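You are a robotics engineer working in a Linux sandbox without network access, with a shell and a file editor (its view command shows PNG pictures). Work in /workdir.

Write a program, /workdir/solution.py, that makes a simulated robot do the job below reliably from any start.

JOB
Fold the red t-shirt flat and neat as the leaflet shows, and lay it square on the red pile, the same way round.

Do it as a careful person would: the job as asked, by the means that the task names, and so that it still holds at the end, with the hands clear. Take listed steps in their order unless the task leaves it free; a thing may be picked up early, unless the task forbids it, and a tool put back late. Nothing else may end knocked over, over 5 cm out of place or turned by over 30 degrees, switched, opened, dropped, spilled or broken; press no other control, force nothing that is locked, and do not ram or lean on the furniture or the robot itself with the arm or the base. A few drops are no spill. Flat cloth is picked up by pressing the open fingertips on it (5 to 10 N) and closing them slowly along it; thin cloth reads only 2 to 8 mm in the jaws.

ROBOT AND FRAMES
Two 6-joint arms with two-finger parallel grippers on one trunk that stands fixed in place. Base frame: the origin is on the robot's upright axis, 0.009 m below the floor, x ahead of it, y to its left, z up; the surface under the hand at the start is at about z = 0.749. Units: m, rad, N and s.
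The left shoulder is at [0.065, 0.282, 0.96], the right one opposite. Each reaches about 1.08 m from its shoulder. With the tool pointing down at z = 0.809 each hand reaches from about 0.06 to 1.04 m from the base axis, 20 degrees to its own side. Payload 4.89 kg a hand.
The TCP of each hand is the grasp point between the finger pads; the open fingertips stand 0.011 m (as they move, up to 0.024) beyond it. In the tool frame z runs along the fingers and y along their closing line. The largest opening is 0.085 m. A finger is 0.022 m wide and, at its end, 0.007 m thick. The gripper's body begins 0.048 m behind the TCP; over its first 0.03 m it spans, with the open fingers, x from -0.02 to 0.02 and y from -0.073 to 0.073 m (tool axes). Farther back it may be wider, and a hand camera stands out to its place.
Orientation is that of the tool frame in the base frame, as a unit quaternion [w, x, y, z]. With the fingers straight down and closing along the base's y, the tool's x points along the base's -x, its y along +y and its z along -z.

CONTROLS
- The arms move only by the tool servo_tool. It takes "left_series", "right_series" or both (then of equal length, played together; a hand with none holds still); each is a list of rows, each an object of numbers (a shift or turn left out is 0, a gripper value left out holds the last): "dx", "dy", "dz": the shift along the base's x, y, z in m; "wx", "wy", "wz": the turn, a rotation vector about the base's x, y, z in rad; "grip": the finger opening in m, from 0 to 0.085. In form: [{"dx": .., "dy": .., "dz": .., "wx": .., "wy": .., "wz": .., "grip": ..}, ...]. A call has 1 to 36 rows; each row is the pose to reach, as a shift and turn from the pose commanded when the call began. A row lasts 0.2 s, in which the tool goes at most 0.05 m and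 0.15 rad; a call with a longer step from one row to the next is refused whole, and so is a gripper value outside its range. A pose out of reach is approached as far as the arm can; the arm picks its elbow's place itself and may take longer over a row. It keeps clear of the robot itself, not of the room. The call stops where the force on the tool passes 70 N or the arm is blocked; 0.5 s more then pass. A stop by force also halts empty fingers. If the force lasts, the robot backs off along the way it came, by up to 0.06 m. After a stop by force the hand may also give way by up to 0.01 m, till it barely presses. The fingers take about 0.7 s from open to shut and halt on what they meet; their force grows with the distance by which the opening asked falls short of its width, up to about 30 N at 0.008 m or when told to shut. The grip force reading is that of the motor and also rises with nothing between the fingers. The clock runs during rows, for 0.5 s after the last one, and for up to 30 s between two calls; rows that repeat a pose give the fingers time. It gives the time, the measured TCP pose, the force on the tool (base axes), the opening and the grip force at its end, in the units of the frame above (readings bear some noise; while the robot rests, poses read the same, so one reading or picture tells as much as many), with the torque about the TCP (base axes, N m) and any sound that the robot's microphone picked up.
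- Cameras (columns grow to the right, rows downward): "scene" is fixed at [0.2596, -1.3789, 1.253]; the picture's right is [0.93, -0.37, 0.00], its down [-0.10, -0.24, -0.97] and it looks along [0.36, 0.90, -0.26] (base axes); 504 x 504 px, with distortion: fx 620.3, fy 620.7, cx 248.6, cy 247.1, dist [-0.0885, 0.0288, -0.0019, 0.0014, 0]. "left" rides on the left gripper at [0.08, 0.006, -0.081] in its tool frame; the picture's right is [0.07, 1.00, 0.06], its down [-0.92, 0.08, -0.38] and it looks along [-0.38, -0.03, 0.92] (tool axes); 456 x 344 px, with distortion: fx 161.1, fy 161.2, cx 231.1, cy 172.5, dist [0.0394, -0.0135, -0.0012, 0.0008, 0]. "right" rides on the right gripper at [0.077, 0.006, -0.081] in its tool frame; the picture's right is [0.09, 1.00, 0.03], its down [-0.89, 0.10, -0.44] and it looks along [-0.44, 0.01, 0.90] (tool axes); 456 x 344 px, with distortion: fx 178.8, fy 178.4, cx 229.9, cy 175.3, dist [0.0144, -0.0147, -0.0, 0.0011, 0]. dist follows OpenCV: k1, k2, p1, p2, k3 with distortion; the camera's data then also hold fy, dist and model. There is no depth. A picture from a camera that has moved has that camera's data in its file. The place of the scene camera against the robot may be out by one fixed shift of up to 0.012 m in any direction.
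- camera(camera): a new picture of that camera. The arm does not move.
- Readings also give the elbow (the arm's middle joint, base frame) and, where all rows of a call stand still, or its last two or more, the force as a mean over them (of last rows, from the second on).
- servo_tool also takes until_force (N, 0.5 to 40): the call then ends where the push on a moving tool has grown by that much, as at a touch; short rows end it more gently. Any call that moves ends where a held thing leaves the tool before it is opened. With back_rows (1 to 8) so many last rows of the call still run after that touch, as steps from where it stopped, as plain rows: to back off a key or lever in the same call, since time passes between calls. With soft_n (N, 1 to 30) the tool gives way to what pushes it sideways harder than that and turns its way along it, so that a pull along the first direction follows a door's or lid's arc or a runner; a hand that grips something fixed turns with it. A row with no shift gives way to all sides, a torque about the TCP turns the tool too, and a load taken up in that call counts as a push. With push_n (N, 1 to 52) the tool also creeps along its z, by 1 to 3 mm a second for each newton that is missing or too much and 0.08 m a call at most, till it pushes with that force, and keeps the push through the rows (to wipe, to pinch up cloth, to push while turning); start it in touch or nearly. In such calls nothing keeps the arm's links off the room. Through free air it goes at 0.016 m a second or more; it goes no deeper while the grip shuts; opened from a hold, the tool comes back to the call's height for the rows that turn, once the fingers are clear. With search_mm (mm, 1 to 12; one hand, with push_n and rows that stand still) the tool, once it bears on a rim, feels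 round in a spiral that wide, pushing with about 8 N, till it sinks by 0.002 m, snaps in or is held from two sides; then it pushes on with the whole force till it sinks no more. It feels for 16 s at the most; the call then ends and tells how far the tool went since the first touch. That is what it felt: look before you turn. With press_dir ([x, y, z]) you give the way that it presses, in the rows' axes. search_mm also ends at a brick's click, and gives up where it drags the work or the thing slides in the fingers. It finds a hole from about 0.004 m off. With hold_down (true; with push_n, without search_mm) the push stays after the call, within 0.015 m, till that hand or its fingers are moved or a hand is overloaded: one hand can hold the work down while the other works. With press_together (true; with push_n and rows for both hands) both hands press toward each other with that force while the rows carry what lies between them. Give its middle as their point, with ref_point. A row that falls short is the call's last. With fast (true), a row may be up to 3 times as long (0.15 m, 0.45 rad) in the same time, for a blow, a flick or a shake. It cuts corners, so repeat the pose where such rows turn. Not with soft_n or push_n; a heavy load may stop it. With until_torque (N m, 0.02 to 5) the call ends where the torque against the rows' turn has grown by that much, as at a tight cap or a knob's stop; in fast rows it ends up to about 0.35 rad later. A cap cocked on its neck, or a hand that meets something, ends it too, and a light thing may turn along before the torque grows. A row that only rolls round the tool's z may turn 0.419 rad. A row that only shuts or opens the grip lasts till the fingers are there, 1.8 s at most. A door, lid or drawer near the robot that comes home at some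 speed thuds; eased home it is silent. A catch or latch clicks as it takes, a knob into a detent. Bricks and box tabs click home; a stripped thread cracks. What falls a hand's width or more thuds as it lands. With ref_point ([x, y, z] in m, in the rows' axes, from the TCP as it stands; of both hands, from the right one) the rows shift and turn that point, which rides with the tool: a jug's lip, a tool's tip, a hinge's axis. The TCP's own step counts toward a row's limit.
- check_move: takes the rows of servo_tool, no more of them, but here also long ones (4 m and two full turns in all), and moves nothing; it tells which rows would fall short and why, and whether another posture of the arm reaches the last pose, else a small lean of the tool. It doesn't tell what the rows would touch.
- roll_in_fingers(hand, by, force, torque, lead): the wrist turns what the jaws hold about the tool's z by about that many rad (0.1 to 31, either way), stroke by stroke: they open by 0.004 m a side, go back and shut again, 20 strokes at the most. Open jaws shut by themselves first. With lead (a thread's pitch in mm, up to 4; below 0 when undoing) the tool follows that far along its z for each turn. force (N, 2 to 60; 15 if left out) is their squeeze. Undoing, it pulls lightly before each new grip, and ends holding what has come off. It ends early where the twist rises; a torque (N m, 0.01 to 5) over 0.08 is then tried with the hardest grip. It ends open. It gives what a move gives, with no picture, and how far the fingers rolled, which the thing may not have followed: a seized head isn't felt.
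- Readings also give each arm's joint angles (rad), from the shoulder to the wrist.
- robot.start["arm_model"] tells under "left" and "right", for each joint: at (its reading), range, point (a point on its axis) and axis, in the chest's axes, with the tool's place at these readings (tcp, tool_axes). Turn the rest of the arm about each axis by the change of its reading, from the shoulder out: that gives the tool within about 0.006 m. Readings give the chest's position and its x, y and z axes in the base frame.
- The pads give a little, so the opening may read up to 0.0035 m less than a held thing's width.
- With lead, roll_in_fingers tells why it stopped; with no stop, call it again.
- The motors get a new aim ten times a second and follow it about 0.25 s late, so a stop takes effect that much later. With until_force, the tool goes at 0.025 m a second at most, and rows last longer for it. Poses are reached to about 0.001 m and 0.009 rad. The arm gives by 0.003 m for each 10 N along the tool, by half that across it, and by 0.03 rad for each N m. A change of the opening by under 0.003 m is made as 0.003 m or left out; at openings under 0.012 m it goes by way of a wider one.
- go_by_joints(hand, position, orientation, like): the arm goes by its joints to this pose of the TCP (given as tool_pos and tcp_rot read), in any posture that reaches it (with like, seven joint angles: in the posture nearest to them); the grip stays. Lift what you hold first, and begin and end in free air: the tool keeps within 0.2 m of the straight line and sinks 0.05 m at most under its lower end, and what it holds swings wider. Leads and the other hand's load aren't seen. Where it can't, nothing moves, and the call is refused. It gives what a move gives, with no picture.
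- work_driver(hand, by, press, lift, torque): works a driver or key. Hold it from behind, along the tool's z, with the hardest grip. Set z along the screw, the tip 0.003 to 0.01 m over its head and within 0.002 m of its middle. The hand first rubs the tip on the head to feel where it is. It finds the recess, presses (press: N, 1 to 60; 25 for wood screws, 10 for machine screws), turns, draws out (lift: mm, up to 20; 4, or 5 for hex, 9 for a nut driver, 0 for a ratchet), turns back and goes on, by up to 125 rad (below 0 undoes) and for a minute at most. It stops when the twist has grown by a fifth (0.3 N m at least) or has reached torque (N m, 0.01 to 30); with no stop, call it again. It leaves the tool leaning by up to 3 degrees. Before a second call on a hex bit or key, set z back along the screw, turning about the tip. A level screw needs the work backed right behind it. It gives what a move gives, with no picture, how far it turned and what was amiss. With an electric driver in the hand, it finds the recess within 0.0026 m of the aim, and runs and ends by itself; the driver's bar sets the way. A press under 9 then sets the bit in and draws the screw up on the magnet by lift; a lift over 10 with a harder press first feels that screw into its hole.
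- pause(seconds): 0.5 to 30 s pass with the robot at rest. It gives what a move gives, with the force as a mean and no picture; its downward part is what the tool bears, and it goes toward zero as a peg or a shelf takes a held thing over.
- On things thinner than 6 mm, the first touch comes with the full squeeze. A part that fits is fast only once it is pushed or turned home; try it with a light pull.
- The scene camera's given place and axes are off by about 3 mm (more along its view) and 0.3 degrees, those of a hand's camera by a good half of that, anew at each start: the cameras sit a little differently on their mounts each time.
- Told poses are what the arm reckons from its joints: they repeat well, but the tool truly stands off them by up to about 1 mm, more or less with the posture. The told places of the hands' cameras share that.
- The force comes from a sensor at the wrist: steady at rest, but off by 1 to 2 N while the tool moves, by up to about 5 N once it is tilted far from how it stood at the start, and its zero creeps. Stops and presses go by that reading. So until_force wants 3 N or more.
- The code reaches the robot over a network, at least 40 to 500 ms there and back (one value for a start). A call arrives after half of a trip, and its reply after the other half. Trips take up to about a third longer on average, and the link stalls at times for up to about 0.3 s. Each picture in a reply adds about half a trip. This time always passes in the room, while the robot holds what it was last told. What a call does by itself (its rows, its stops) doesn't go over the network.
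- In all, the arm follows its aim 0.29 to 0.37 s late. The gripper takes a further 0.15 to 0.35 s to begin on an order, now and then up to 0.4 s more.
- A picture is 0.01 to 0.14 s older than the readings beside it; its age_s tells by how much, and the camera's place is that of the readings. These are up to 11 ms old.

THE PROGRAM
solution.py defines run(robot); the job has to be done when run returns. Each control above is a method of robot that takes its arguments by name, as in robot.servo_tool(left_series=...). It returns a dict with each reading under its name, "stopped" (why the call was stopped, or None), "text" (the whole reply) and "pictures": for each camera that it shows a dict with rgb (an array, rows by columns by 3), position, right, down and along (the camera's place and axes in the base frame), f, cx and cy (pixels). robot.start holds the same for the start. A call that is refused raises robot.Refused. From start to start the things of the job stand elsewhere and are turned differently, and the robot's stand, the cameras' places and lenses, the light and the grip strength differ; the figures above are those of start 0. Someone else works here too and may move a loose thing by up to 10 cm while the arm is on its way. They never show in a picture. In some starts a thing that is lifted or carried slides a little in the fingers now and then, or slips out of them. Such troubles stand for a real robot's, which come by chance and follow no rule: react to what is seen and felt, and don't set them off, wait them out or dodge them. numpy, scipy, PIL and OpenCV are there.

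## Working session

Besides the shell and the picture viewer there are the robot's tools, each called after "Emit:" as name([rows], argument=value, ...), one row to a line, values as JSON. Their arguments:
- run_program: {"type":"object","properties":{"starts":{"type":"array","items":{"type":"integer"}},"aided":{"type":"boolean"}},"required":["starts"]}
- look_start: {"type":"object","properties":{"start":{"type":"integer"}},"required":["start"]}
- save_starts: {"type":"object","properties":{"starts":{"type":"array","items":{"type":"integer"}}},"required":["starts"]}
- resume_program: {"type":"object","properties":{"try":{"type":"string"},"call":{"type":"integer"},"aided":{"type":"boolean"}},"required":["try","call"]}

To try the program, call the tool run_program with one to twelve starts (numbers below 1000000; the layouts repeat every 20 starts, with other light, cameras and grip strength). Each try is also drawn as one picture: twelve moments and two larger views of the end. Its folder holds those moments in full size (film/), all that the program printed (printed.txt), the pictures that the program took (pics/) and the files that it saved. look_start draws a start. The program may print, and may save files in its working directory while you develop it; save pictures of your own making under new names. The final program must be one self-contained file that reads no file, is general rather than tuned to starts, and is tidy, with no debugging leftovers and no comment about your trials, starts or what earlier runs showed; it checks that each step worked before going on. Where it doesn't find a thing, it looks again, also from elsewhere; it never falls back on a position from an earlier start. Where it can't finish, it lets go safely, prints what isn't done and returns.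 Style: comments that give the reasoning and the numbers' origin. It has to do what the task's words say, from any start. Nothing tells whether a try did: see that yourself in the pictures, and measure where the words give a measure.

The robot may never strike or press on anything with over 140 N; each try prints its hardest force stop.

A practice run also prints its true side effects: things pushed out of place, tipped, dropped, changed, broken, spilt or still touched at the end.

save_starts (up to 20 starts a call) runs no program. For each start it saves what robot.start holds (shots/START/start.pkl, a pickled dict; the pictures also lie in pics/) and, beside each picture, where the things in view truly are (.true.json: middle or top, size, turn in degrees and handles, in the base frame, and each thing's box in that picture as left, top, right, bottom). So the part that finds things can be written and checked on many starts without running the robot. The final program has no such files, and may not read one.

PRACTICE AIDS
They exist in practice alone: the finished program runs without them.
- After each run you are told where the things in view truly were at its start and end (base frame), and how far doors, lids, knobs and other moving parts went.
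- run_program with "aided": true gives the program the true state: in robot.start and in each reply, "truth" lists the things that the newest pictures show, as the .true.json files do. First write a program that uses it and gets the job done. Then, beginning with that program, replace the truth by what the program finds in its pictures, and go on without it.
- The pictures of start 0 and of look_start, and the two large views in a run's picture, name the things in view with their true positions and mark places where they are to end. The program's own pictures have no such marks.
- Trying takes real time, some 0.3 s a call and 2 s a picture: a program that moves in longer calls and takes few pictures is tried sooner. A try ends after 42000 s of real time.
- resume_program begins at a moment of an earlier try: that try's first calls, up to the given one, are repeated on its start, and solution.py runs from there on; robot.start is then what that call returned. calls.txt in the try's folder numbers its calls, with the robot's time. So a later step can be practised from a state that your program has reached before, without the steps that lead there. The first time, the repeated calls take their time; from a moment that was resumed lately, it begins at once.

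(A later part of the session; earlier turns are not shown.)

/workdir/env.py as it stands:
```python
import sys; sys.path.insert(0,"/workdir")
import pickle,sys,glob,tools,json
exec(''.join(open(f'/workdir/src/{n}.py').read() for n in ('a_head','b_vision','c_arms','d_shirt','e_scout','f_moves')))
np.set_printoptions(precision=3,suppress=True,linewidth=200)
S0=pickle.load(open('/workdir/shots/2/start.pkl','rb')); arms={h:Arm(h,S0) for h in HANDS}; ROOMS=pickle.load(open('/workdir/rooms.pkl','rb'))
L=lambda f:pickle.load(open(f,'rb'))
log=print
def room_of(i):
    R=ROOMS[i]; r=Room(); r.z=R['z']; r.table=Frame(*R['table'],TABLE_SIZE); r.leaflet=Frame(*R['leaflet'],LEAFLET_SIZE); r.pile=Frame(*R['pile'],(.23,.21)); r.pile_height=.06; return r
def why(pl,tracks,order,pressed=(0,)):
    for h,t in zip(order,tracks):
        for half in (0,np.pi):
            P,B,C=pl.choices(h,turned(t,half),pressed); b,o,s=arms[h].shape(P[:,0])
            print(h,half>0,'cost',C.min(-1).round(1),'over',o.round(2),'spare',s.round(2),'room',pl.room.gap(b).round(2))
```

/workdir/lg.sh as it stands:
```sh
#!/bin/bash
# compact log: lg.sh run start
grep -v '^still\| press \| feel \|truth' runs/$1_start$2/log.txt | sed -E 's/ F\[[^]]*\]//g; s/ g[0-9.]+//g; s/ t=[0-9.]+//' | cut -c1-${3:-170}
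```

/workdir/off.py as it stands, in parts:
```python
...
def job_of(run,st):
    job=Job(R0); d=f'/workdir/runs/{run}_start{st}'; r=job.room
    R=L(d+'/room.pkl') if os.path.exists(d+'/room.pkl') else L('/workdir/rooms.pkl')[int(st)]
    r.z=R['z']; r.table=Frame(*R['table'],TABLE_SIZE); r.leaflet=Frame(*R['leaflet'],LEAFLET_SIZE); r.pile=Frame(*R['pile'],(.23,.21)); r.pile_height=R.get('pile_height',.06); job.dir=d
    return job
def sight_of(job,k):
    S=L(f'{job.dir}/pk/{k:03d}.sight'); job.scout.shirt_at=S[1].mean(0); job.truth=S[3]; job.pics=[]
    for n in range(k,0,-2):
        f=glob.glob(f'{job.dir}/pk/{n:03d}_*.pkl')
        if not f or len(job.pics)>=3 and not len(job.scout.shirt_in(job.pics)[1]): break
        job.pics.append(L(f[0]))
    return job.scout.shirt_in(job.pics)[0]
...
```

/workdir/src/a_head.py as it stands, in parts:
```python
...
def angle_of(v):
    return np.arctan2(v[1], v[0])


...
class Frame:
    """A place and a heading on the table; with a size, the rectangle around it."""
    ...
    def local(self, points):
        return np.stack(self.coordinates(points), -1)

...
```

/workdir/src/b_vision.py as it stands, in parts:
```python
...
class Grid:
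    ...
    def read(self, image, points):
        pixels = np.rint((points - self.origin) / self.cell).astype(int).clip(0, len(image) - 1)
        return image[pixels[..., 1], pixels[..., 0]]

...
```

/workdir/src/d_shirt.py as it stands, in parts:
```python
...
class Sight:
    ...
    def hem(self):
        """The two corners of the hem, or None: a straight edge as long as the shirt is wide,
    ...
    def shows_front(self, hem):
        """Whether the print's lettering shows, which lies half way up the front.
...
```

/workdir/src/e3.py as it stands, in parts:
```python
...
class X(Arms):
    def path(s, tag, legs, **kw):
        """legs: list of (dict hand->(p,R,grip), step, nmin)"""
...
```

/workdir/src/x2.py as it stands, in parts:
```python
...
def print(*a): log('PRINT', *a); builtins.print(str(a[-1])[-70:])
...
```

```bash
cd /workdir && cat off.py roomview.py sights.py; python3 -c "
import pickle
for s in (621,627,638): print(pickle.load(open(f'runs/048_start{s}/room.pkl','rb')))
R=pickle.load(open('rooms.pkl','rb')); print(type(R),len(R)); print(R[201] if 201 in R else None); print(list(R)[:200] if isinstance(R,dict) else '')
"; ls runs/048_start621 runs/048_start621/pk runs/048_start621/pics | head -80
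```

```text
"""offline Job on saved pictures"""
import os,sys,pickle,glob
sys.path.insert(0,'/workdir'); import tools
exec(''.join(open(f'/workdir/src/{n}.py').read() for n in ('a_head','b_vision','c_arms','d_shirt','e_scout','f_moves','g_job')))
np.set_printoptions(precision=3,suppress=True,linewidth=200); log=print
L=lambda f:pickle.load(open(f,'rb'))
class R0: start=L('/workdir/shots/2/start.pkl'); Refused=KeyError
def job_of(run,st):
    job=Job(R0); d=f'/workdir/runs/{run}_start{st}'; r=job.room
    R=L(d+'/room.pkl') if os.path.exists(d+'/room.pkl') else L('/workdir/rooms.pkl')[int(st)]
    r.z=R['z']; r.table=Frame(*R['table'],TABLE_SIZE); r.leaflet=Frame(*R['leaflet'],LEAFLET_SIZE); r.pile=Frame(*R['pile'],(.23,.21)); r.pile_height=R.get('pile_height',.06); job.dir=d
    return job
def sight_of(job,k):
    S=L(f'{job.dir}/pk/{k:03d}.sight'); job.scout.shirt_at=S[1].mean(0); job.truth=S[3]; job.pics=[]
    for n in range(k,0,-2):
        f=glob.glob(f'{job.dir}/pk/{n:03d}_*.pkl')
        if not f or len(job.pics)>=3 and not len(job.scout.shirt_in(job.pics)[1]): break
        job.pics.append(L(f[0]))
    return job.scout.shirt_in(job.pics)[0]
def all_sights(pattern):
    for f in sorted(glob.glob(pattern)):
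        run,st=f.split('/')[1].split('_start'); job=job_of(run,st); k=int(os.path.basename(f)[:3]); yield f'{run}/{st}:{k}',job,sight_of(job,k)
def job_room(i):
    job=Job(R0); R=L('/workdir/rooms.pkl')[i]; r=job.room; r.z=R['z']; r.table=Frame(*R['table'],TABLE_SIZE); r.leaflet=Frame(*R['leaflet'],LEAFLET_SIZE); r.pile=Frame(*R['pile'],(.226,.206)); r.pile_height=.06; job.heap=R['heap']; return job
def pose_of(run,st,n):
    """tool pose from a saved camera record"""
    import json
    f=glob.glob(f'/workdir/runs/{run}_start{st}/pk/{n:03d}_*.pkl')[0]; p=L(f); h='left' if 'left' in f else 'right'
    S=L(f'/workdir/shots/{st}/start.pkl') if os.path.exists(f'/workdir/shots/{st}') else R0.start
    ax=lambda p:np.array([p['right'],p['down'],p['along']]).T; Rt=Rotation.from_quat(np.roll(S[h+'_tcp_rot'],-1)).as_matrix(); D=ax(p)@ax(S['pictures'][h]).T
    pose=pose_from(np.array(p['position'])-D@(np.array(S['pictures'][h]['position'])-S[h+'_tool_pos']),Rotation.from_matrix(D@Rt).as_matrix()); return h,pose
def pairs(job,P,n=4):
    a,b=(job.hands.arms[h].shape(P[h])[0] for h in HANDS); d=np.linalg.norm(a[:,None]-b,axis=-1); g=d-NEAREST
    return [(int(i),int(j),round(float(g[i,j]),3),round(float(d[i,j]),3)) for i,j in zip(*np.unravel_index(np.argsort(g,axis=None)[:n],g.shape))]
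def at_tcp(pose,tcp): return np.r_[np.array(tcp)+TCP_TO_TIP*rotation_of(pose)[:,2],pose[3:]]
def stuck_poses(run,st):
    import json
    d=f'/workdir/runs/{run}_start{st}/pics/'; S=L(f'/workdir/shots/{st}/start.pkl') if os.path.exists(f'/workdir/shots/{st}') else R0.start; out=[]
    for f in sorted(glob.glob(d+'*_scene.json')):
        n=int(os.path.basename(f)[:3]); P={}
        for h,k in zip(HANDS,(n-2,n-1)):
            g=d+f'{k:03d}_{h}.json'
            if not os.path.exists(g): break
            p=json.load(open(g)); p=p.get('camera_data',p)
            ax=lambda p:np.array([p['right'],p['down'],p['along']]).T; Rt=Rotation.from_quat(np.roll(S[h+'_tcp_rot'],-1)).as_matrix(); D=ax(p)@ax(S['pictures'][h]).T
            P[h]=pose_from(np.array(p['position'])-D@(np.array(S['pictures'][h]['position'])-S[h+'_tool_pos']),Rotation.from_matrix(D@Rt).as_matrix())
        else: out.append(P)
    return out
exec(open('/workdir/env.py').read())
def view(i,extra=None):
    r=room_of(i); pl=Planner(arms,r); im=np.full((420,560,3),255,'u1'); px=lambda q:np.stack([270-np.array(q)[...,1]*250,370-np.array(q)[...,0]*250],-1).round().astype('i4')
    g=lattice(np.arange(.1,1.3,.02),np.arange(-1.1,1.1,.02)).reshape(-1,2)
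    for h,c,o in (('left',(255,120,120),0),('right',(120,120,255),2)):
        tr=np.array([[pose_at(p,r.z+.005,p-arms[h].base[:2])] for p in g]); ok=np.min([pl.choices(h,turned(tr,t),(0,))[2].min(-1)[:,0] for t in (0,np.pi)],0)<100
        for q in px(g[ok]): cv2.circle(im,tuple(q+o),1,c,-1)
    for F,c in ((r.table,(0,0,0)),(r.leaflet,(0,150,0)),(r.pile,(200,0,0))): cv2.polylines(im,[px(F.corners())],True,c,2)
    for a in arms.values(): cv2.circle(im,tuple(px(a.base[:2])),8,(0,0,0),-1)
    cv2.circle(im,tuple(px(ROOMS[i]['heap'][0])),25,(200,0,0),2); cv2.putText(im,str(i),(5,20),0,.7,(0,0,0))
    if extra: extra(im,px)
    return im
if __name__=='__main__': tools.save('v/a.png',tools.grid([view(int(i)) for i in sys.argv[1:]],3))
"""sights.py cols half res 'glob of .sight' : top views (x up, y left)"""
import sys,glob,pickle,os,tools,numpy as np,cv2
n,half,res=int(sys.argv[1]),float(sys.argv[2]),float(sys.argv[3]); ims=[]
for g in sys.argv[4:]:
  for f in sorted(glob.glob(g)):
    z,rim,pr,t=pickle.load(open(f,'rb'))[:4]; k=int(os.path.basename(f)[:3]); c=(rim.max(0)+rim.min(0))/2
    ps=[pickle.load(open(q,'rb')) for q in sorted(glob.glob(os.path.dirname(f)+'/*.pkl')) if k-3<=int(os.path.basename(q)[:3])<=k]
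    A=dict(x0=c[0]-half,x1=c[0]+half,y0=c[1]-half,y1=c[1]+half,res=res)
    def hid(p): return 1-tools.ortho(p,z+.005,rgb=1-p['hidden'],**A)
    ps.sort(key=lambda p:hid(p).mean()); im=tools.ortho(ps[0],z+.005,**A)
    if len(ps)>1: h=hid(ps[0])>0; im[h]=tools.ortho(ps[1],z+.005,**A)[h]
    px=lambda q:np.stack([(A['y1']-np.array(q)[...,1])/res,(A['x1']-np.array(q)[...,0])/res],-1).round().astype(int)
    for q in px(rim[::4]): cv2.circle(im,tuple(q),0,(0,255,0))
    if t:
        for j,q in enumerate(t['own_corners']+[t['neck']]): cv2.circle(im,tuple(px(q)),2,(0,0,255),-1); cv2.putText(im,'0123n'[j],tuple(px(q)+3),0,.4,(255,255,255))
    cv2.putText(im,f.split('start')[-1].replace('pk/','')[:-6]+(f" top {1000*(t['top_z']-z):.0f}" if t else ''),(3,14),0,.5,(255,255,0),1); ims.append(im)
tools.save('v/a.png',tools.grid(ims,n))
{'z': np.float64(0.7468049319795177), 'table': (array([0.8546733 , 0.07922372]), -0.026179938779914945), 'leaflet': (array([0.6796733 , 0.37422372]), 3.2724923474893677), 'pile': (array([1.02419627, 0.38649988]), -3.0472783099351286), 'pile_height': np.float64(0.060097400706300985), 'heap': (array([0.96288455, 0.00637794]), 0)}
{'z': np.float64(0.7474050279790376), 'table': (array([ 0.85509521, -0.23194563]), -0.6894050545377601), 'leaflet': (array([ 0.80009521, -0.62694563]), 5.585053606381854), 'pile': (array([ 0.58143508, -0.43289304]), -0.4383368743510836), 'pile_height': np.float64(0.06029990400019203), 'heap': (array([ 0.90639019, -0.06742549]), 0)}
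{'z': np.float64(0.7466053159750057), 'table': (array([ 0.90958866, -0.13649979]), -0.815941425307349), 'leaflet': (array([ 0.73958866, -0.50649979]), 5.45415391248228), 'pile': (array([ 0.48155203, -0.31269437]), -0.9272954475975332), 'pile_height': np.float64(0.06059961600460795), 'heap': (array([ 0.91165779, -0.06567673]), 0)}
<class 'dict'> 187
{'z': np.float64(0.7447049319795178), 'table': (array([0.86250701, 0.08293231]), np.float64(-3.1675927301910436)), 'leaflet': (array([0.68245485, 0.37289993]), np.float64(-2.9668798662116957)), 'pile': (array([1.04283705, 0.39023918]), np.float64(-2.9858176546575192)), 'heap': (array([0.97049078, 0.01012042]), np.float64(-3.1414127914111285))}
[1, 2, 4, 6, 7, 8, 10, 12, 13, 16, 18, 19, 122, 24, 22, 28, 32, 36, 0, 200, 203, 205, 208, 210, 212, 38, 207, 227, 247, 223, 305, 314, 306, 309, 304, 300, 416, 417, 402, 401, 412, 400, 415, 410, 406, 419, 413, 411, 3, 5, 9, 11, 14, 15, 17, 27, 39, 42, 62, 82, 102, 201, 202, 204, 206, 209, 211, 213, 214, 215, 216, 217, 218, 219, 220, 221, 222, 224, 225, 226, 228, 229, 230, 231, 232, 233, 234, 235, 236, 237, 238, 239, 240, 241, 242, 243, 244, 245, 246, 248, 249, 250, 251, 252, 253, 254, 255, 256, 257, 258, 259, 301, 302, 303, 307, 308, 310, 311, 312, 313, 315, 316, 317, 318, 319, 500, 501, 502, 503, 504, 505, 506, 507, 508, 509, 510, 511, 512, 513, 514, 515, 516, 517, 518, 519, 520, 521, 522, 523, 524, 525, 526, 527, 528, 529, 530, 531, 532, 533, 534, 535, 536, 537, 538, 539, 540, 541, 542, 543, 544, 545, 546, 547, 548, 549, 550, 551, 552, 553, 554, 555, 556, 557, 558, 559, 1019, 500003]
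runs/048_start621:
calls.txt
film
film.png
log.txt
pics
pk
printed.txt
room.pkl
solution.py

runs/048_start621/pics:
000_left.json
000_left.png
000_right.json
000_right.png
000_scene.json
000_scene.png
002_left.json
002_left.png
003_right.json
003_right.png
006_left.json
006_left.png
007_right.json
007_right.png
009_left.json
009_left.png
010_right.json
010_right.png
011_scene.json
011_scene.png
023_left.json
023_left.png
026_left.json
026_left.png
028_left.json
028_left.png
031_right.json
031_right.png
034_right.json
034_right.png
040_right.json
040_right.png
043_left.json
043_left.png
046_right.json
046_right.png
049_left.json
049_left.png
050_right.json
050_right.png
063_right.json
063_right.png
066_left.json
066_left.png
068_left.json
068_left.png
071_left.json
071_left.png
076_left.json
076_left.png
077_right.json
077_right.png
078_scene.json
078_scene.png

runs/048_start621/pk:
002_left.pkl
003_right.pkl
005_left.pkl
006_right.pkl
008_left.pkl
009_right.pkl
018_left.pkl
020_left.pkl
022_left.pkl
024.sight
024_right.pkl
026_right.pkl
```

```bash
cd /workdir && python3 - <<'EOF'
import pickle,glob
R=pickle.load(open('rooms.pkl','rb'))
for f in glob.glob('runs/04[128]_start*/room.pkl'):
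    s=int(f.split('start')[1].split('/')[0])
    if s not in R: R[s]=pickle.load(open(f,'rb'))
pickle.dump(R,open('rooms.pkl','wb'))
import numpy as np
rows=[]
for s,r in R.items():
    c,a=r['table']; ax=np.array([np.cos(a),np.sin(a)]); ax*=np.sign(ax@c); 
    rows.append((round(float(np.linalg.norm(r['heap'][0])),2),s,s%20,round(float(np.degrees(np.arctan2(ax[1],ax[0])))),round(float(ax@c-.35),2), np.round(r['pile'][0],2).tolist()))
for r in sorted(rows)[-32:]: print(r)
print(len(rows))
EOF
cat env.py; python3 roomview.py 621 627 638 615 207 247 18 19 415
```

```text
(0.75, 406, 6, -3, 0.47, [0.66, -0.32])
(0.75, 506, 6, -3, 0.47, [0.66, -0.32])
(0.75, 526, 6, -2, 0.47, [0.66, -0.32])
(0.81, 223, 3, 1, 0.52, [0.77, -0.52])
(0.81, 303, 3, 1, 0.52, [0.77, -0.51])
(0.82, 28, 8, 1, 0.53, [0.83, -0.45])
(0.88, 7, 7, -40, 0.51, [0.53, -0.58])
(0.88, 27, 7, -40, 0.5, [0.53, -0.58])
(0.88, 507, 7, -40, 0.5, [0.53, -0.58])
(0.88, 527, 7, -40, 0.5, [0.53, -0.58])
(0.88, 547, 7, -40, 0.5, [0.53, -0.58])
(0.88, 607, 7, -40, 0.5, [0.53, -0.58])
(0.91, 18, 18, -47, 0.37, [0.48, -0.31])
(0.91, 38, 18, -2, 0.61, [0.78, -0.54])
(0.91, 227, 7, -40, 0.46, [0.59, -0.43])
(0.91, 238, 18, -2, 0.61, [0.78, -0.54])
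(0.91, 258, 18, -2, 0.61, [0.78, -0.54])
(0.91, 307, 7, -40, 0.46, [0.59, -0.43])
(0.91, 627, 7, -40, 0.46, [0.58, -0.43])
(0.91, 638, 18, -47, 0.37, [0.48, -0.31])
(0.92, 207, 7, -40, 0.5, [0.59, -0.5])
(0.92, 415, 15, -46, 0.31, [0.5, -0.24])
(0.92, 615, 15, -46, 0.31, [0.5, -0.24])
(0.96, 621, 1, -2, 0.5, [1.02, 0.39])
(0.97, 201, 1, -1, 0.51, [1.04, 0.39])
(0.97, 241, 1, -1, 0.51, [1.04, 0.39])
(0.97, 501, 1, -1, 0.51, [1.04, 0.39])
(0.98, 19, 19, -6, 0.7, [0.89, -0.52])
(0.98, 219, 19, -5, 0.7, [0.89, -0.52])
(0.98, 319, 19, -5, 0.7, [0.89, -0.52])
(0.98, 419, 19, -6, 0.69, [0.89, -0.52])
(1.04, 247, 7, -40, 0.46, [0.72, -0.28])
219
import sys; sys.path.insert(0,"/workdir")
import pickle,sys,glob,tools,json
exec(''.join(open(f'/workdir/src/{n}.py').read() for n in ('a_head','b_vision','c_arms','d_shirt','e_scout','f_moves')))
np.set_printoptions(precision=3,suppress=True,linewidth=200)
S0=pickle.load(open('/workdir/shots/2/start.pkl','rb')); arms={h:Arm(h,S0) for h in HANDS}; ROOMS=pickle.load(open('/workdir/rooms.pkl','rb'))
L=lambda f:pickle.load(open(f,'rb'))
log=print
def room_of(i):
    R=ROOMS[i]; r=Room(); r.z=R['z']; r.table=Frame(*R['table'],TABLE_SIZE); r.leaflet=Frame(*R['leaflet'],LEAFLET_SIZE); r.pile=Frame(*R['pile'],(.23,.21)); r.pile_height=.06; return r
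def why(pl,tracks,order,pressed=(0,)):
    for h,t in zip(order,tracks):
        for half in (0,np.pi):
            P,B,C=pl.choices(h,turned(t,half),pressed); b,o,s=arms[h].shape(P[:,0])
            print(h,half>0,'cost',C.min(-1).round(1),'over',o.round(2),'spare',s.round(2),'room',pl.room.gap(b).round(2))
```

View /workdir/v/a.png

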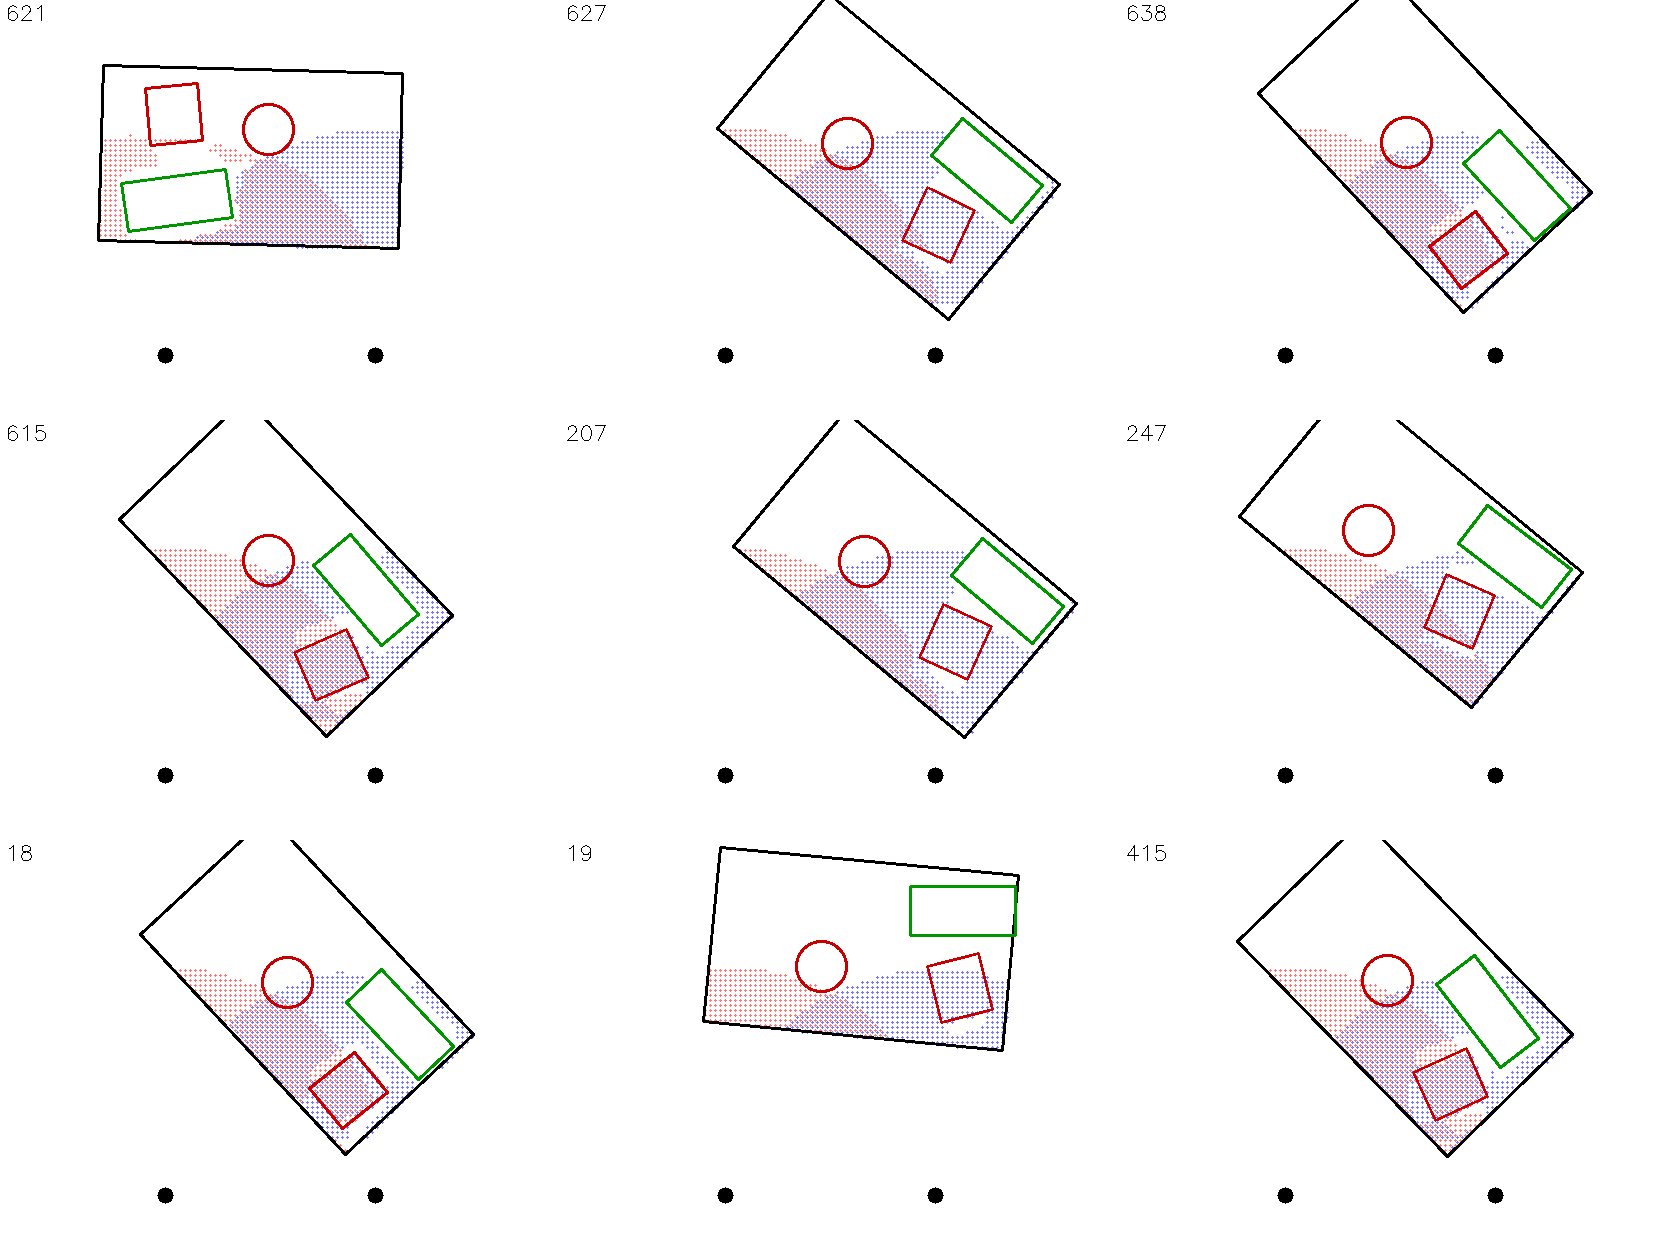

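```bash
cd /workdir && python3 sights.py 7 0.42 0.0035 'runs/048_start627/pk/*.sight' 'runs/048_start638/pk/*.sight'
```

```text
(no output)
```

View /workdir/v/a.png

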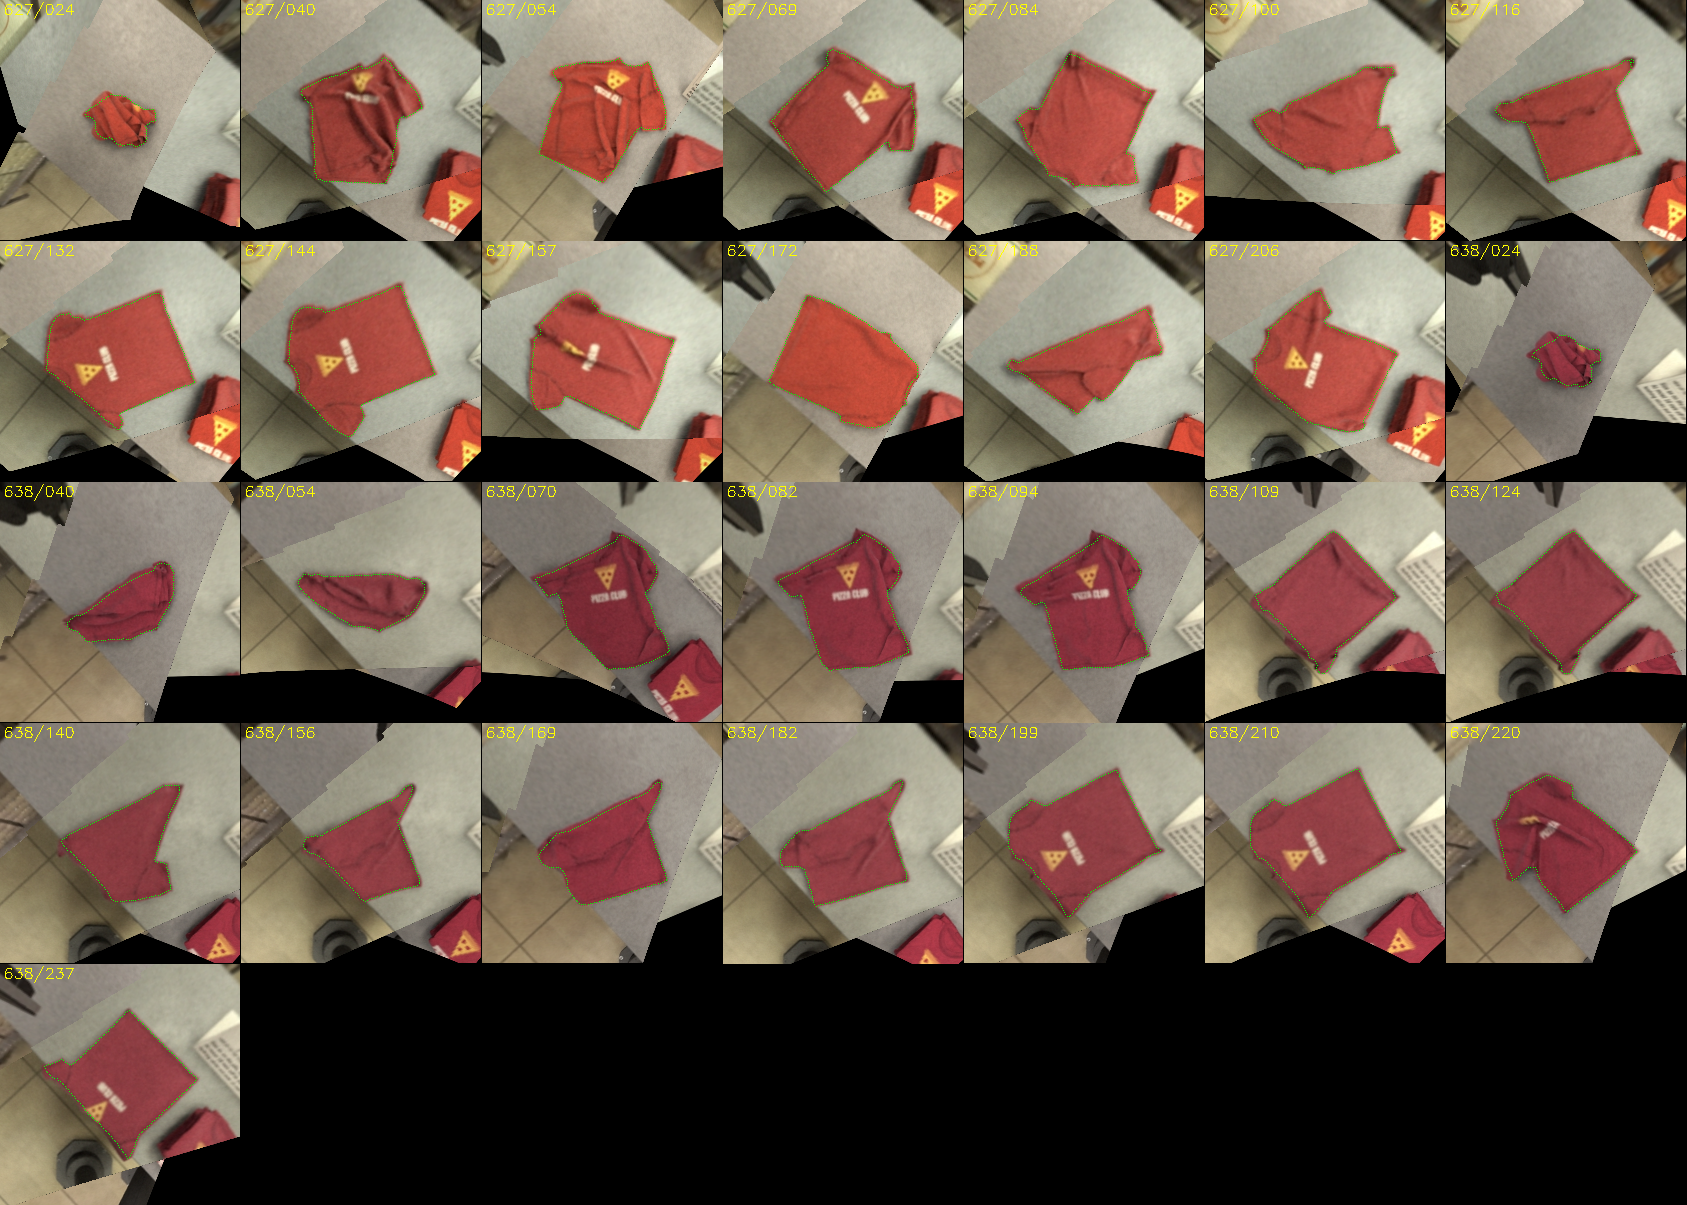

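```bash
cd /workdir && cat >> truth_end.txt <<'EOF'
048 620 0.676 -0.436 0.801 -110 0.674 -0.435 0.825 0.799 -0.447 0.809 0.76 -0.526 0.819 0.793 -0.473 0.818
048 622 0.499 -0.547 0.79 -99 0.49 -0.55 0.815 0.598 -0.521 0.825 0.592 -0.613 0.806 0.607 -0.574 0.806
048 623 0.618 -0.466 0.79 -78 0.611 -0.465 0.816 0.712 -0.425 0.807 0.707 -0.49 0.817 0.739 -0.441 0.796
048 624 0.522 -0.444 0.795 -60 0.508 -0.447 0.818 0.594 -0.338 0.81 0.647 -0.426 0.811 0.612 -0.394 0.814
048 625 0.617 -0.405 0.789 -128 0.612 -0.401 0.813 0.732 -0.441 0.806 0.67 -0.518 0.805 0.708 -0.479 0.807
048 626 0.602 -0.466 0.795 -103 0.598 -0.469 0.819 0.736 -0.412 0.803 0.695 -0.564 0.809 0.716 -0.488 0.813
048 628 0.632 -0.452 0.789 -72 0.627 -0.457 0.812 0.731 -0.38 0.799 0.74 -0.471 0.809 0.742 -0.413 0.8
048 629 0.554 -0.467 0.798 -108 0.542 -0.462 0.822 0.678 -0.469 0.813 0.645 -0.532 0.817 0.65 -0.511 0.818
048 632 0.46 -0.551 0.782 -99 0.449 -0.548 0.806 0.579 -0.513 0.794 0.538 -0.624 0.802 0.57 -0.569 0.797
EOF
python3 ends2.py 048
```

```text
620 est [8,2] mid [-2,0,13] hem [[119,32,-2],[110,-56,7]] neck [123,5,6] H5/50/90/99 [21,28,36,39]
622 est [-2,0] mid [-8,-4,14] hem [[94,41,24],[102,-51,6]] neck [111,-10,6] H5/50/90/99 [22,30,36,39]
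623 est [0,1] mid [-7,2,15] hem [[100,21,7],[82,-42,16]] neck [124,-1,-4] H5/50/90/99 [16,30,36,37]
624 est [1,1] mid [-14,4,12] hem [[115,56,5],[117,-47,6]] neck [103,-2,8] H5/50/90/99 [16,27,33,43]
625 est [3,-1] mid [-6,0,13] hem [[113,42,7],[111,-56,6]] neck [117,-2,8] H5/50/90/99 [13,25,28,33]
626 est [-1,-2] mid [-3,-4,13] hem [[118,83,-2],[113,-75,4]] neck [116,4,7] H5/50/90/99 [16,28,37,45]
628 est [0,-2] mid [-6,-3,13] hem [[116,38,0],[97,-51,10]] neck [117,3,1] H5/50/90/99 [16,24,28,31]
629 est [-2,-1] mid [-13,1,13] hem [[119,36,4],[107,-34,8]] neck [105,-12,9] H5/50/90/99 [18,28,34,37]
632 est [-5,-1] mid [-11,1,14] hem [[112,56,2],[88,-60,10]] neck [111,-1,5] H5/50/90/99 [18,28,34,39]
```

View /workdir/v/a.png

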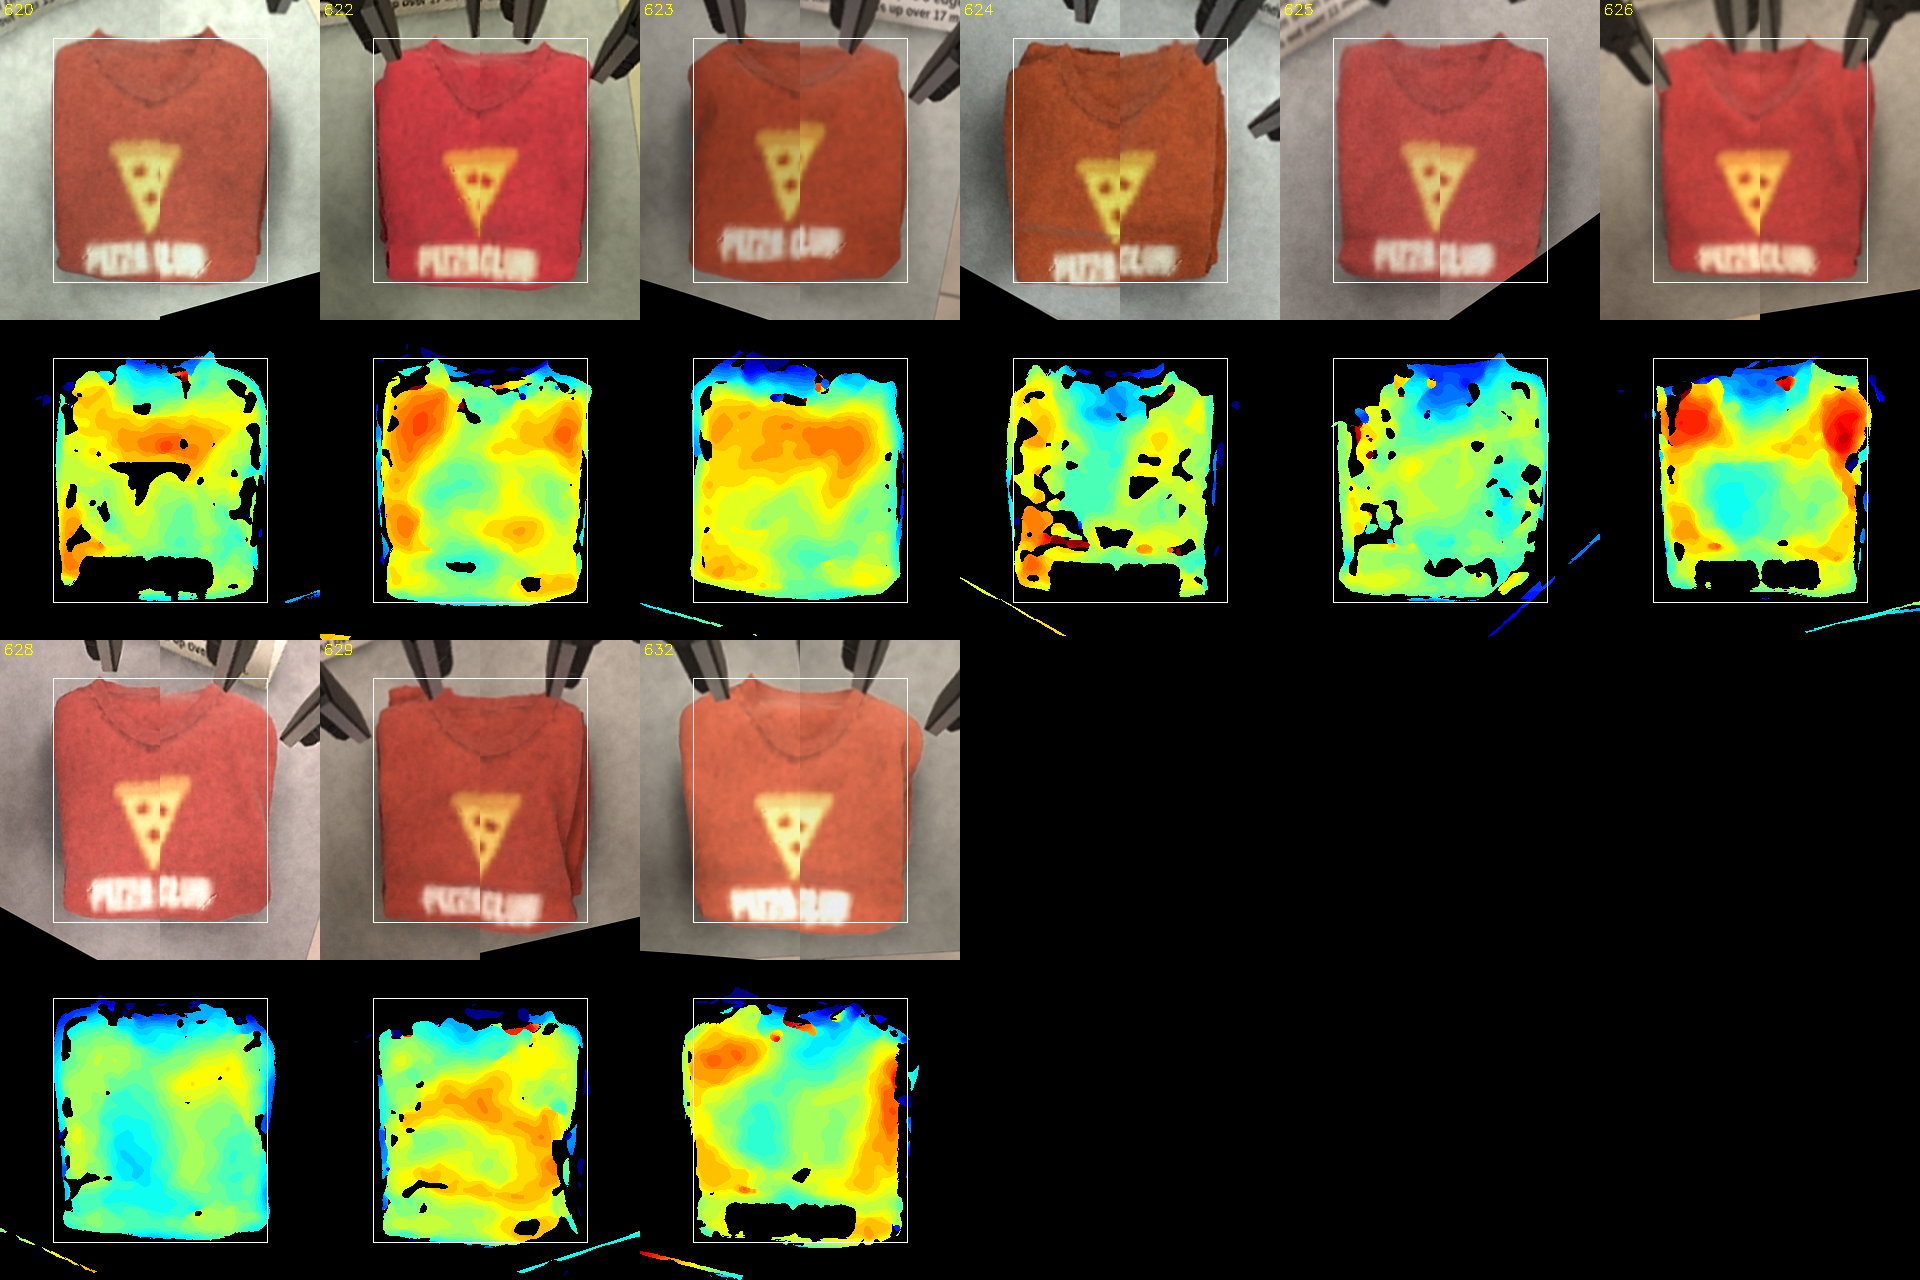

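```bash
cd /workdir && cat > /tmp/a.py <<'EOF'
exec(open('/workdir/off.py').read())
for st in (627,638):
    job=job_of('048',st)
    for f in sorted(glob.glob(job.dir+'/pk/*.sight')):
        k=int(os.path.basename(f)[:3]); s=sight_of(job,k); h=s.hem()
        o=[st,k,round(s.area,3),'pizza',len(s.pizza),'letters',len(s.letters)]
        if h is not None:
            F=Frame(h.mean(0),angle_of(h[1]-h[0])+np.pi/2)
            o+=['hem',h.ravel(),'front',s.shows_front(F)]
            if len(s.letters)>20:o+=['L',np.median(F.local(s.letters),0)]
            if len(s.pizza)>20:o+=['P',np.median(F.local(s.pizza),0)]
        print(*o)
EOF
python3 /tmp/a.py; ./lg.sh 048 627 150 | sed -n 8,50p;  ./lg.sh 048 629 190 | grep -B6 -A3 'PRINT Trying' | head -90
```

```text
627 24 0.029 pizza 258 letters 86
627 40 0.124 pizza 1305 letters 1558 hem [0.929 0.119 0.621 0.061] front False L [0.198 0.134] P [0.206 0.154]
627 54 0.128 pizza 1212 letters 1526 hem [ 0.977 -0.306  0.942  0.028] front False L [0.061 0.039] P [0.044 0.048]
627 69 0.144 pizza 1504 letters 2515 hem [ 0.802  0.172  0.556 -0.015] front True L [0.285 0.009] P [0.344 0.008]
627 84 0.14 pizza 18 letters 0 hem [ 0.902 -0.312  1.039 -0.027] front False
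627 100 0.115 pizza 0 letters 0
627 116 0.116 pizza 0 letters 0 hem [ 0.648  0.017  0.745 -0.286] front False
627 132 0.149 pizza 1469 letters 2247 hem [ 0.702 -0.329  1.015 -0.203] front True L [ 0.268 -0.001] P [ 0.336 -0.002]
627 144 0.165 pizza 1442 letters 2325 hem [ 0.821 -0.302  1.128 -0.18 ] front True L [ 0.269 -0.002] P [ 0.334 -0.002]
627 157 0.153 pizza 870 letters 1460 hem [ 0.669 -0.186  0.981 -0.304] front True L [ 0.255 -0.012] P [ 0.326 -0.01 ]
627 172 0.149 pizza 0 letters 0 hem [1.06  0.026 0.761 0.16 ] front False
627 188 0.092 pizza 0 letters 0 hem [ 0.729 -0.022  0.942 -0.315] front False
627 206 0.143 pizza 1427 letters 2115 hem [ 0.537 -0.218  0.802 -0.339] front True L [0.252 0.025] P [0.308 0.024]
638 24 0.028 pizza 234 letters 50
638 40 0.057 pizza 17 letters 0
638 54 0.062 pizza 0 letters 0
638 70 0.13 pizza 1341 letters 1766
638 82 0.134 pizza 1401 letters 1887 hem [ 0.614  0.083  0.679 -0.195] front True L [0.254 0.003] P [0.315 0.001]
638 94 0.131 pizza 1295 letters 1685 hem [ 0.688  0.083  0.739 -0.214] front True L [0.253 0.005] P [0.309 0.005]
638 109 0.122 pizza 14 letters 0 hem [ 0.73  -0.31   0.958 -0.094] front False
638 124 0.12 pizza 8 letters 0 hem [ 0.729 -0.309  0.954 -0.091] front False
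638 140 0.095 pizza 13 letters 0
638 156 0.084 pizza 16 letters 0
638 169 0.106 pizza 21 letters 0 hem [ 0.634  0.104  0.718 -0.193] front False P [0.041 0.18 ]
638 182 0.107 pizza 0 letters 0 hem [ 0.647  0.098  0.742 -0.222] front False
638 199 0.149 pizza 1337 letters 1721 hem [ 0.766 -0.302  1.049 -0.147] front True L [0.275 0.004] P [0.343 0.003]
638 210 0.15 pizza 1323 letters 1714 hem [ 0.768 -0.297  1.05  -0.15 ] front True L [0.276 0.011] P [0.343 0.01 ]
638 220 0.134 pizza 972 letters 880 hem [ 0.671  0.038  0.882 -0.207] front False L [0.263 0.024] P [0.312 0.036]
638 237 0.126 pizza 1097 letters 1525 hem [ 0.72  -0.319  0.958 -0.082] front True L [0.266 0.002] P [0.33  0.002]
#34 [856 +3.2] let_go l:[0.923 0.117 0.91] w0.0301 r:[1.0 -0.184 0.902] w0.0304 
sight 40 [ 0.821 -0.083] 0.1236
>> lay_by_hem cpu=11
fit [0.486 0.527] 0.111 [ 0.814 -0.066] -74.6
>> fetch cpu=23
>> bring_within_reach cpu=23
>> shake_out cpu=35
>> fetch cpu=36
>> bring_within_reach cpu=36
#48 [1201 +2.6] slide l:[0.643 -0.076 0.76] w0.086 r:[0.83 -0.246 0.759] w0.086 
slide [0. 0.] 0.0 [0.072 0.274] -24.0
sight 54 [ 0.795 -0.138] 0.1278
>> lay_by_hem cpu=38
#60 [1470 +2.8] pinch l:[0.934 -0.005 0.776] w0.0043 r:[0.947 -0.295 0.772] w0.0032 
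#61 [1650 +4.7] lift l:[0.546 0.184 1.287] w0.0043 r:[0.423 -0.085 1.287] w0.0029 
#62 [1872 +5.7] lay_by_hem l:[1.003 -0.024 0.78] w0.0043 r:[0.9 -0.302 0.788] w0.0029 
#63 [1965 +3.3] let_go l:[0.973 -0.01 0.892] w0.0304 r:[0.892 -0.308 0.91] w0.0301 
sight 69 [ 0.806 -0.085] 0.1436
fit [0.486 0.527] 0.085 [ 0.767 -0.053] 147.4
fit [0.486 0.367] 0.155 [ 0.763 -0.059] 148.3
fit [0.486 0.367] 0.163 [0.809 0.013] 147.1
>> lay_by_hem cpu=46
#75 [2174 +3.0] pinch l:[0.802 0.144 0.774] w0.0029 r:[0.587 -0.02 0.772] w0.0029 
#76 [2282 +3.6] lift l:[0.545 0.184 1.289] w0.0029 r:[0.423 -0.086 1.289] w0.0029 
#77 [2427 +4.9] lay_by_hem l:[1.004 -0.024 0.78] w0.0029 r:[0.901 -0.303 0.787] w0.0029 
#78 [2499 +3.4] let_go l:[0.974 -0.01 0.892] w0.0301 r:[0.893 -0.309 0.911] w0.0295 
sight 84 [ 0.79  -0.088] 0.1403
fit [0.486 0.527] 0.077 [ 0.756 -0.066] 153.5
fit [0.486 0.367] 0.104 [ 0.725 -0.131] 154.3
fit [0.486 0.367] 0.108 [ 0.788 -0.001] 154.0
>> shake_out cpu=54
#90 [2710 +3.0] pinch l:[0.811 0.128 0.774] w0.0036 r:[0.891 -0.287 0.773] w0.004 
#91 [2854 +4.0] lift l:[0.424 -0.032 1.288] w0.0036 r:[0.564 -0.403 1.288] w0.004 
#92 [2990 +4.1] shake_out l:[0.402 0.03 1.292] w0.0036 r:[0.586 -0.464 1.292] w0.004 row 16 (left hand): the force on the tool changed by as much as 
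#93 [3158 +5.0] shake_out l:[0.898 0.205 0.788] w0.0036 r:[1.057 -0.267 0.783] w0.004 
#94 [3233 +3.5] let_go l:[0.889 0.215 0.91] w0.0295 r:[1.03 -0.262 0.899] w0.0301 
sight 100 [ 0.89  -0.063] 0.115
>> shake_out cpu=66
#106 [3412 +3.0] pinch l:[0.901 0.191 0.774] w0.004 r:[0.802 -0.253 0.772] w0.0032 
#107 [3539 +4.1] lift l:[0.418 -0.017 1.288] w0.004 r:[0.57 -0.419 1.289] w0.0032 
#108 [3635 +3.2] shake_out l:[0.404 0.025 1.292] w0.004 r:[0.584 -0.46 1.291] w0.0032 row 12 (right hand): the force on the tool changed by as much as
#109 [3818 +5.9] shake_out l:[0.897 0.199 0.787] w0.004 r:[1.054 -0.263 0.783] w0.0032 
#110 [3875 +3.4] let_go l:[0.889 0.211 0.909] w0.0301 r:[1.028 -0.257 0.898] w0.0301 
#62 [1705 +3.2] fold l:[0.483 0.17 0.782] w0.004 r:[0.788 0.023 0.781] w0.0023 
#63 [1754 +2.5] let_go l:[0.492 0.194 0.899] w0.03 r:[0.778 0.047 0.897] w0.0304 
sight 69 [0.634 0.149] 0.1289
fit [0.486 0.367] 0.015 [0.618 0.112] 160.3
fit [0.486 0.367] 0.048 [0.642 0.182] 161.2
>> fold_side cpu=94
PRINT Trying again: a hand fell short by 0.065 m
>> put_down cpu=95
sight 83 [0.632 0.151] 0.1294
fit [0.486 0.367] 0.013 [0.616 0.113] 160.5
fit [0.486 0.367] 0.05 [0.639 0.184] 161.4
>> fold_side cpu=96
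PRINT Trying again: stopped in row 9 (left hand): the arm was blocked (arm near the other arm); the commanded pose is now the measured one
>> put_down cpu=97
sight 97 [0.632 0.151] 0.1293
fit [0.486 0.367] 0.013 [0.616 0.113] 160.5
fit [0.486 0.367] 0.05 [0.64  0.184] 161.4
>> fold_side cpu=97
PRINT Trying again: a hand fell short by 0.084 m
>> put_down cpu=98
sight 111 [0.632 0.151] 0.1292
fit [0.486 0.367] 0.014 [0.616 0.114] 160.5
fit [0.486 0.367] 0.05 [0.64  0.184] 161.5
>> fold_side cpu=98
PRINT Trying again: a hand fell short by 0.076 m
>> put_down cpu=99
sight 125 [0.632 0.151] 0.1291
fit [0.486 0.367] 0.014 [0.616 0.114] 160.5
fit [0.486 0.367] 0.05 [0.64  0.184] 161.3
>> fold_side cpu=100
PRINT Trying again: a hand fell short by 0.050 m
>> put_down cpu=100
sight 139 [0.632 0.151] 0.1294
fit [0.486 0.367] 0.013 [0.616 0.114] 160.5
```

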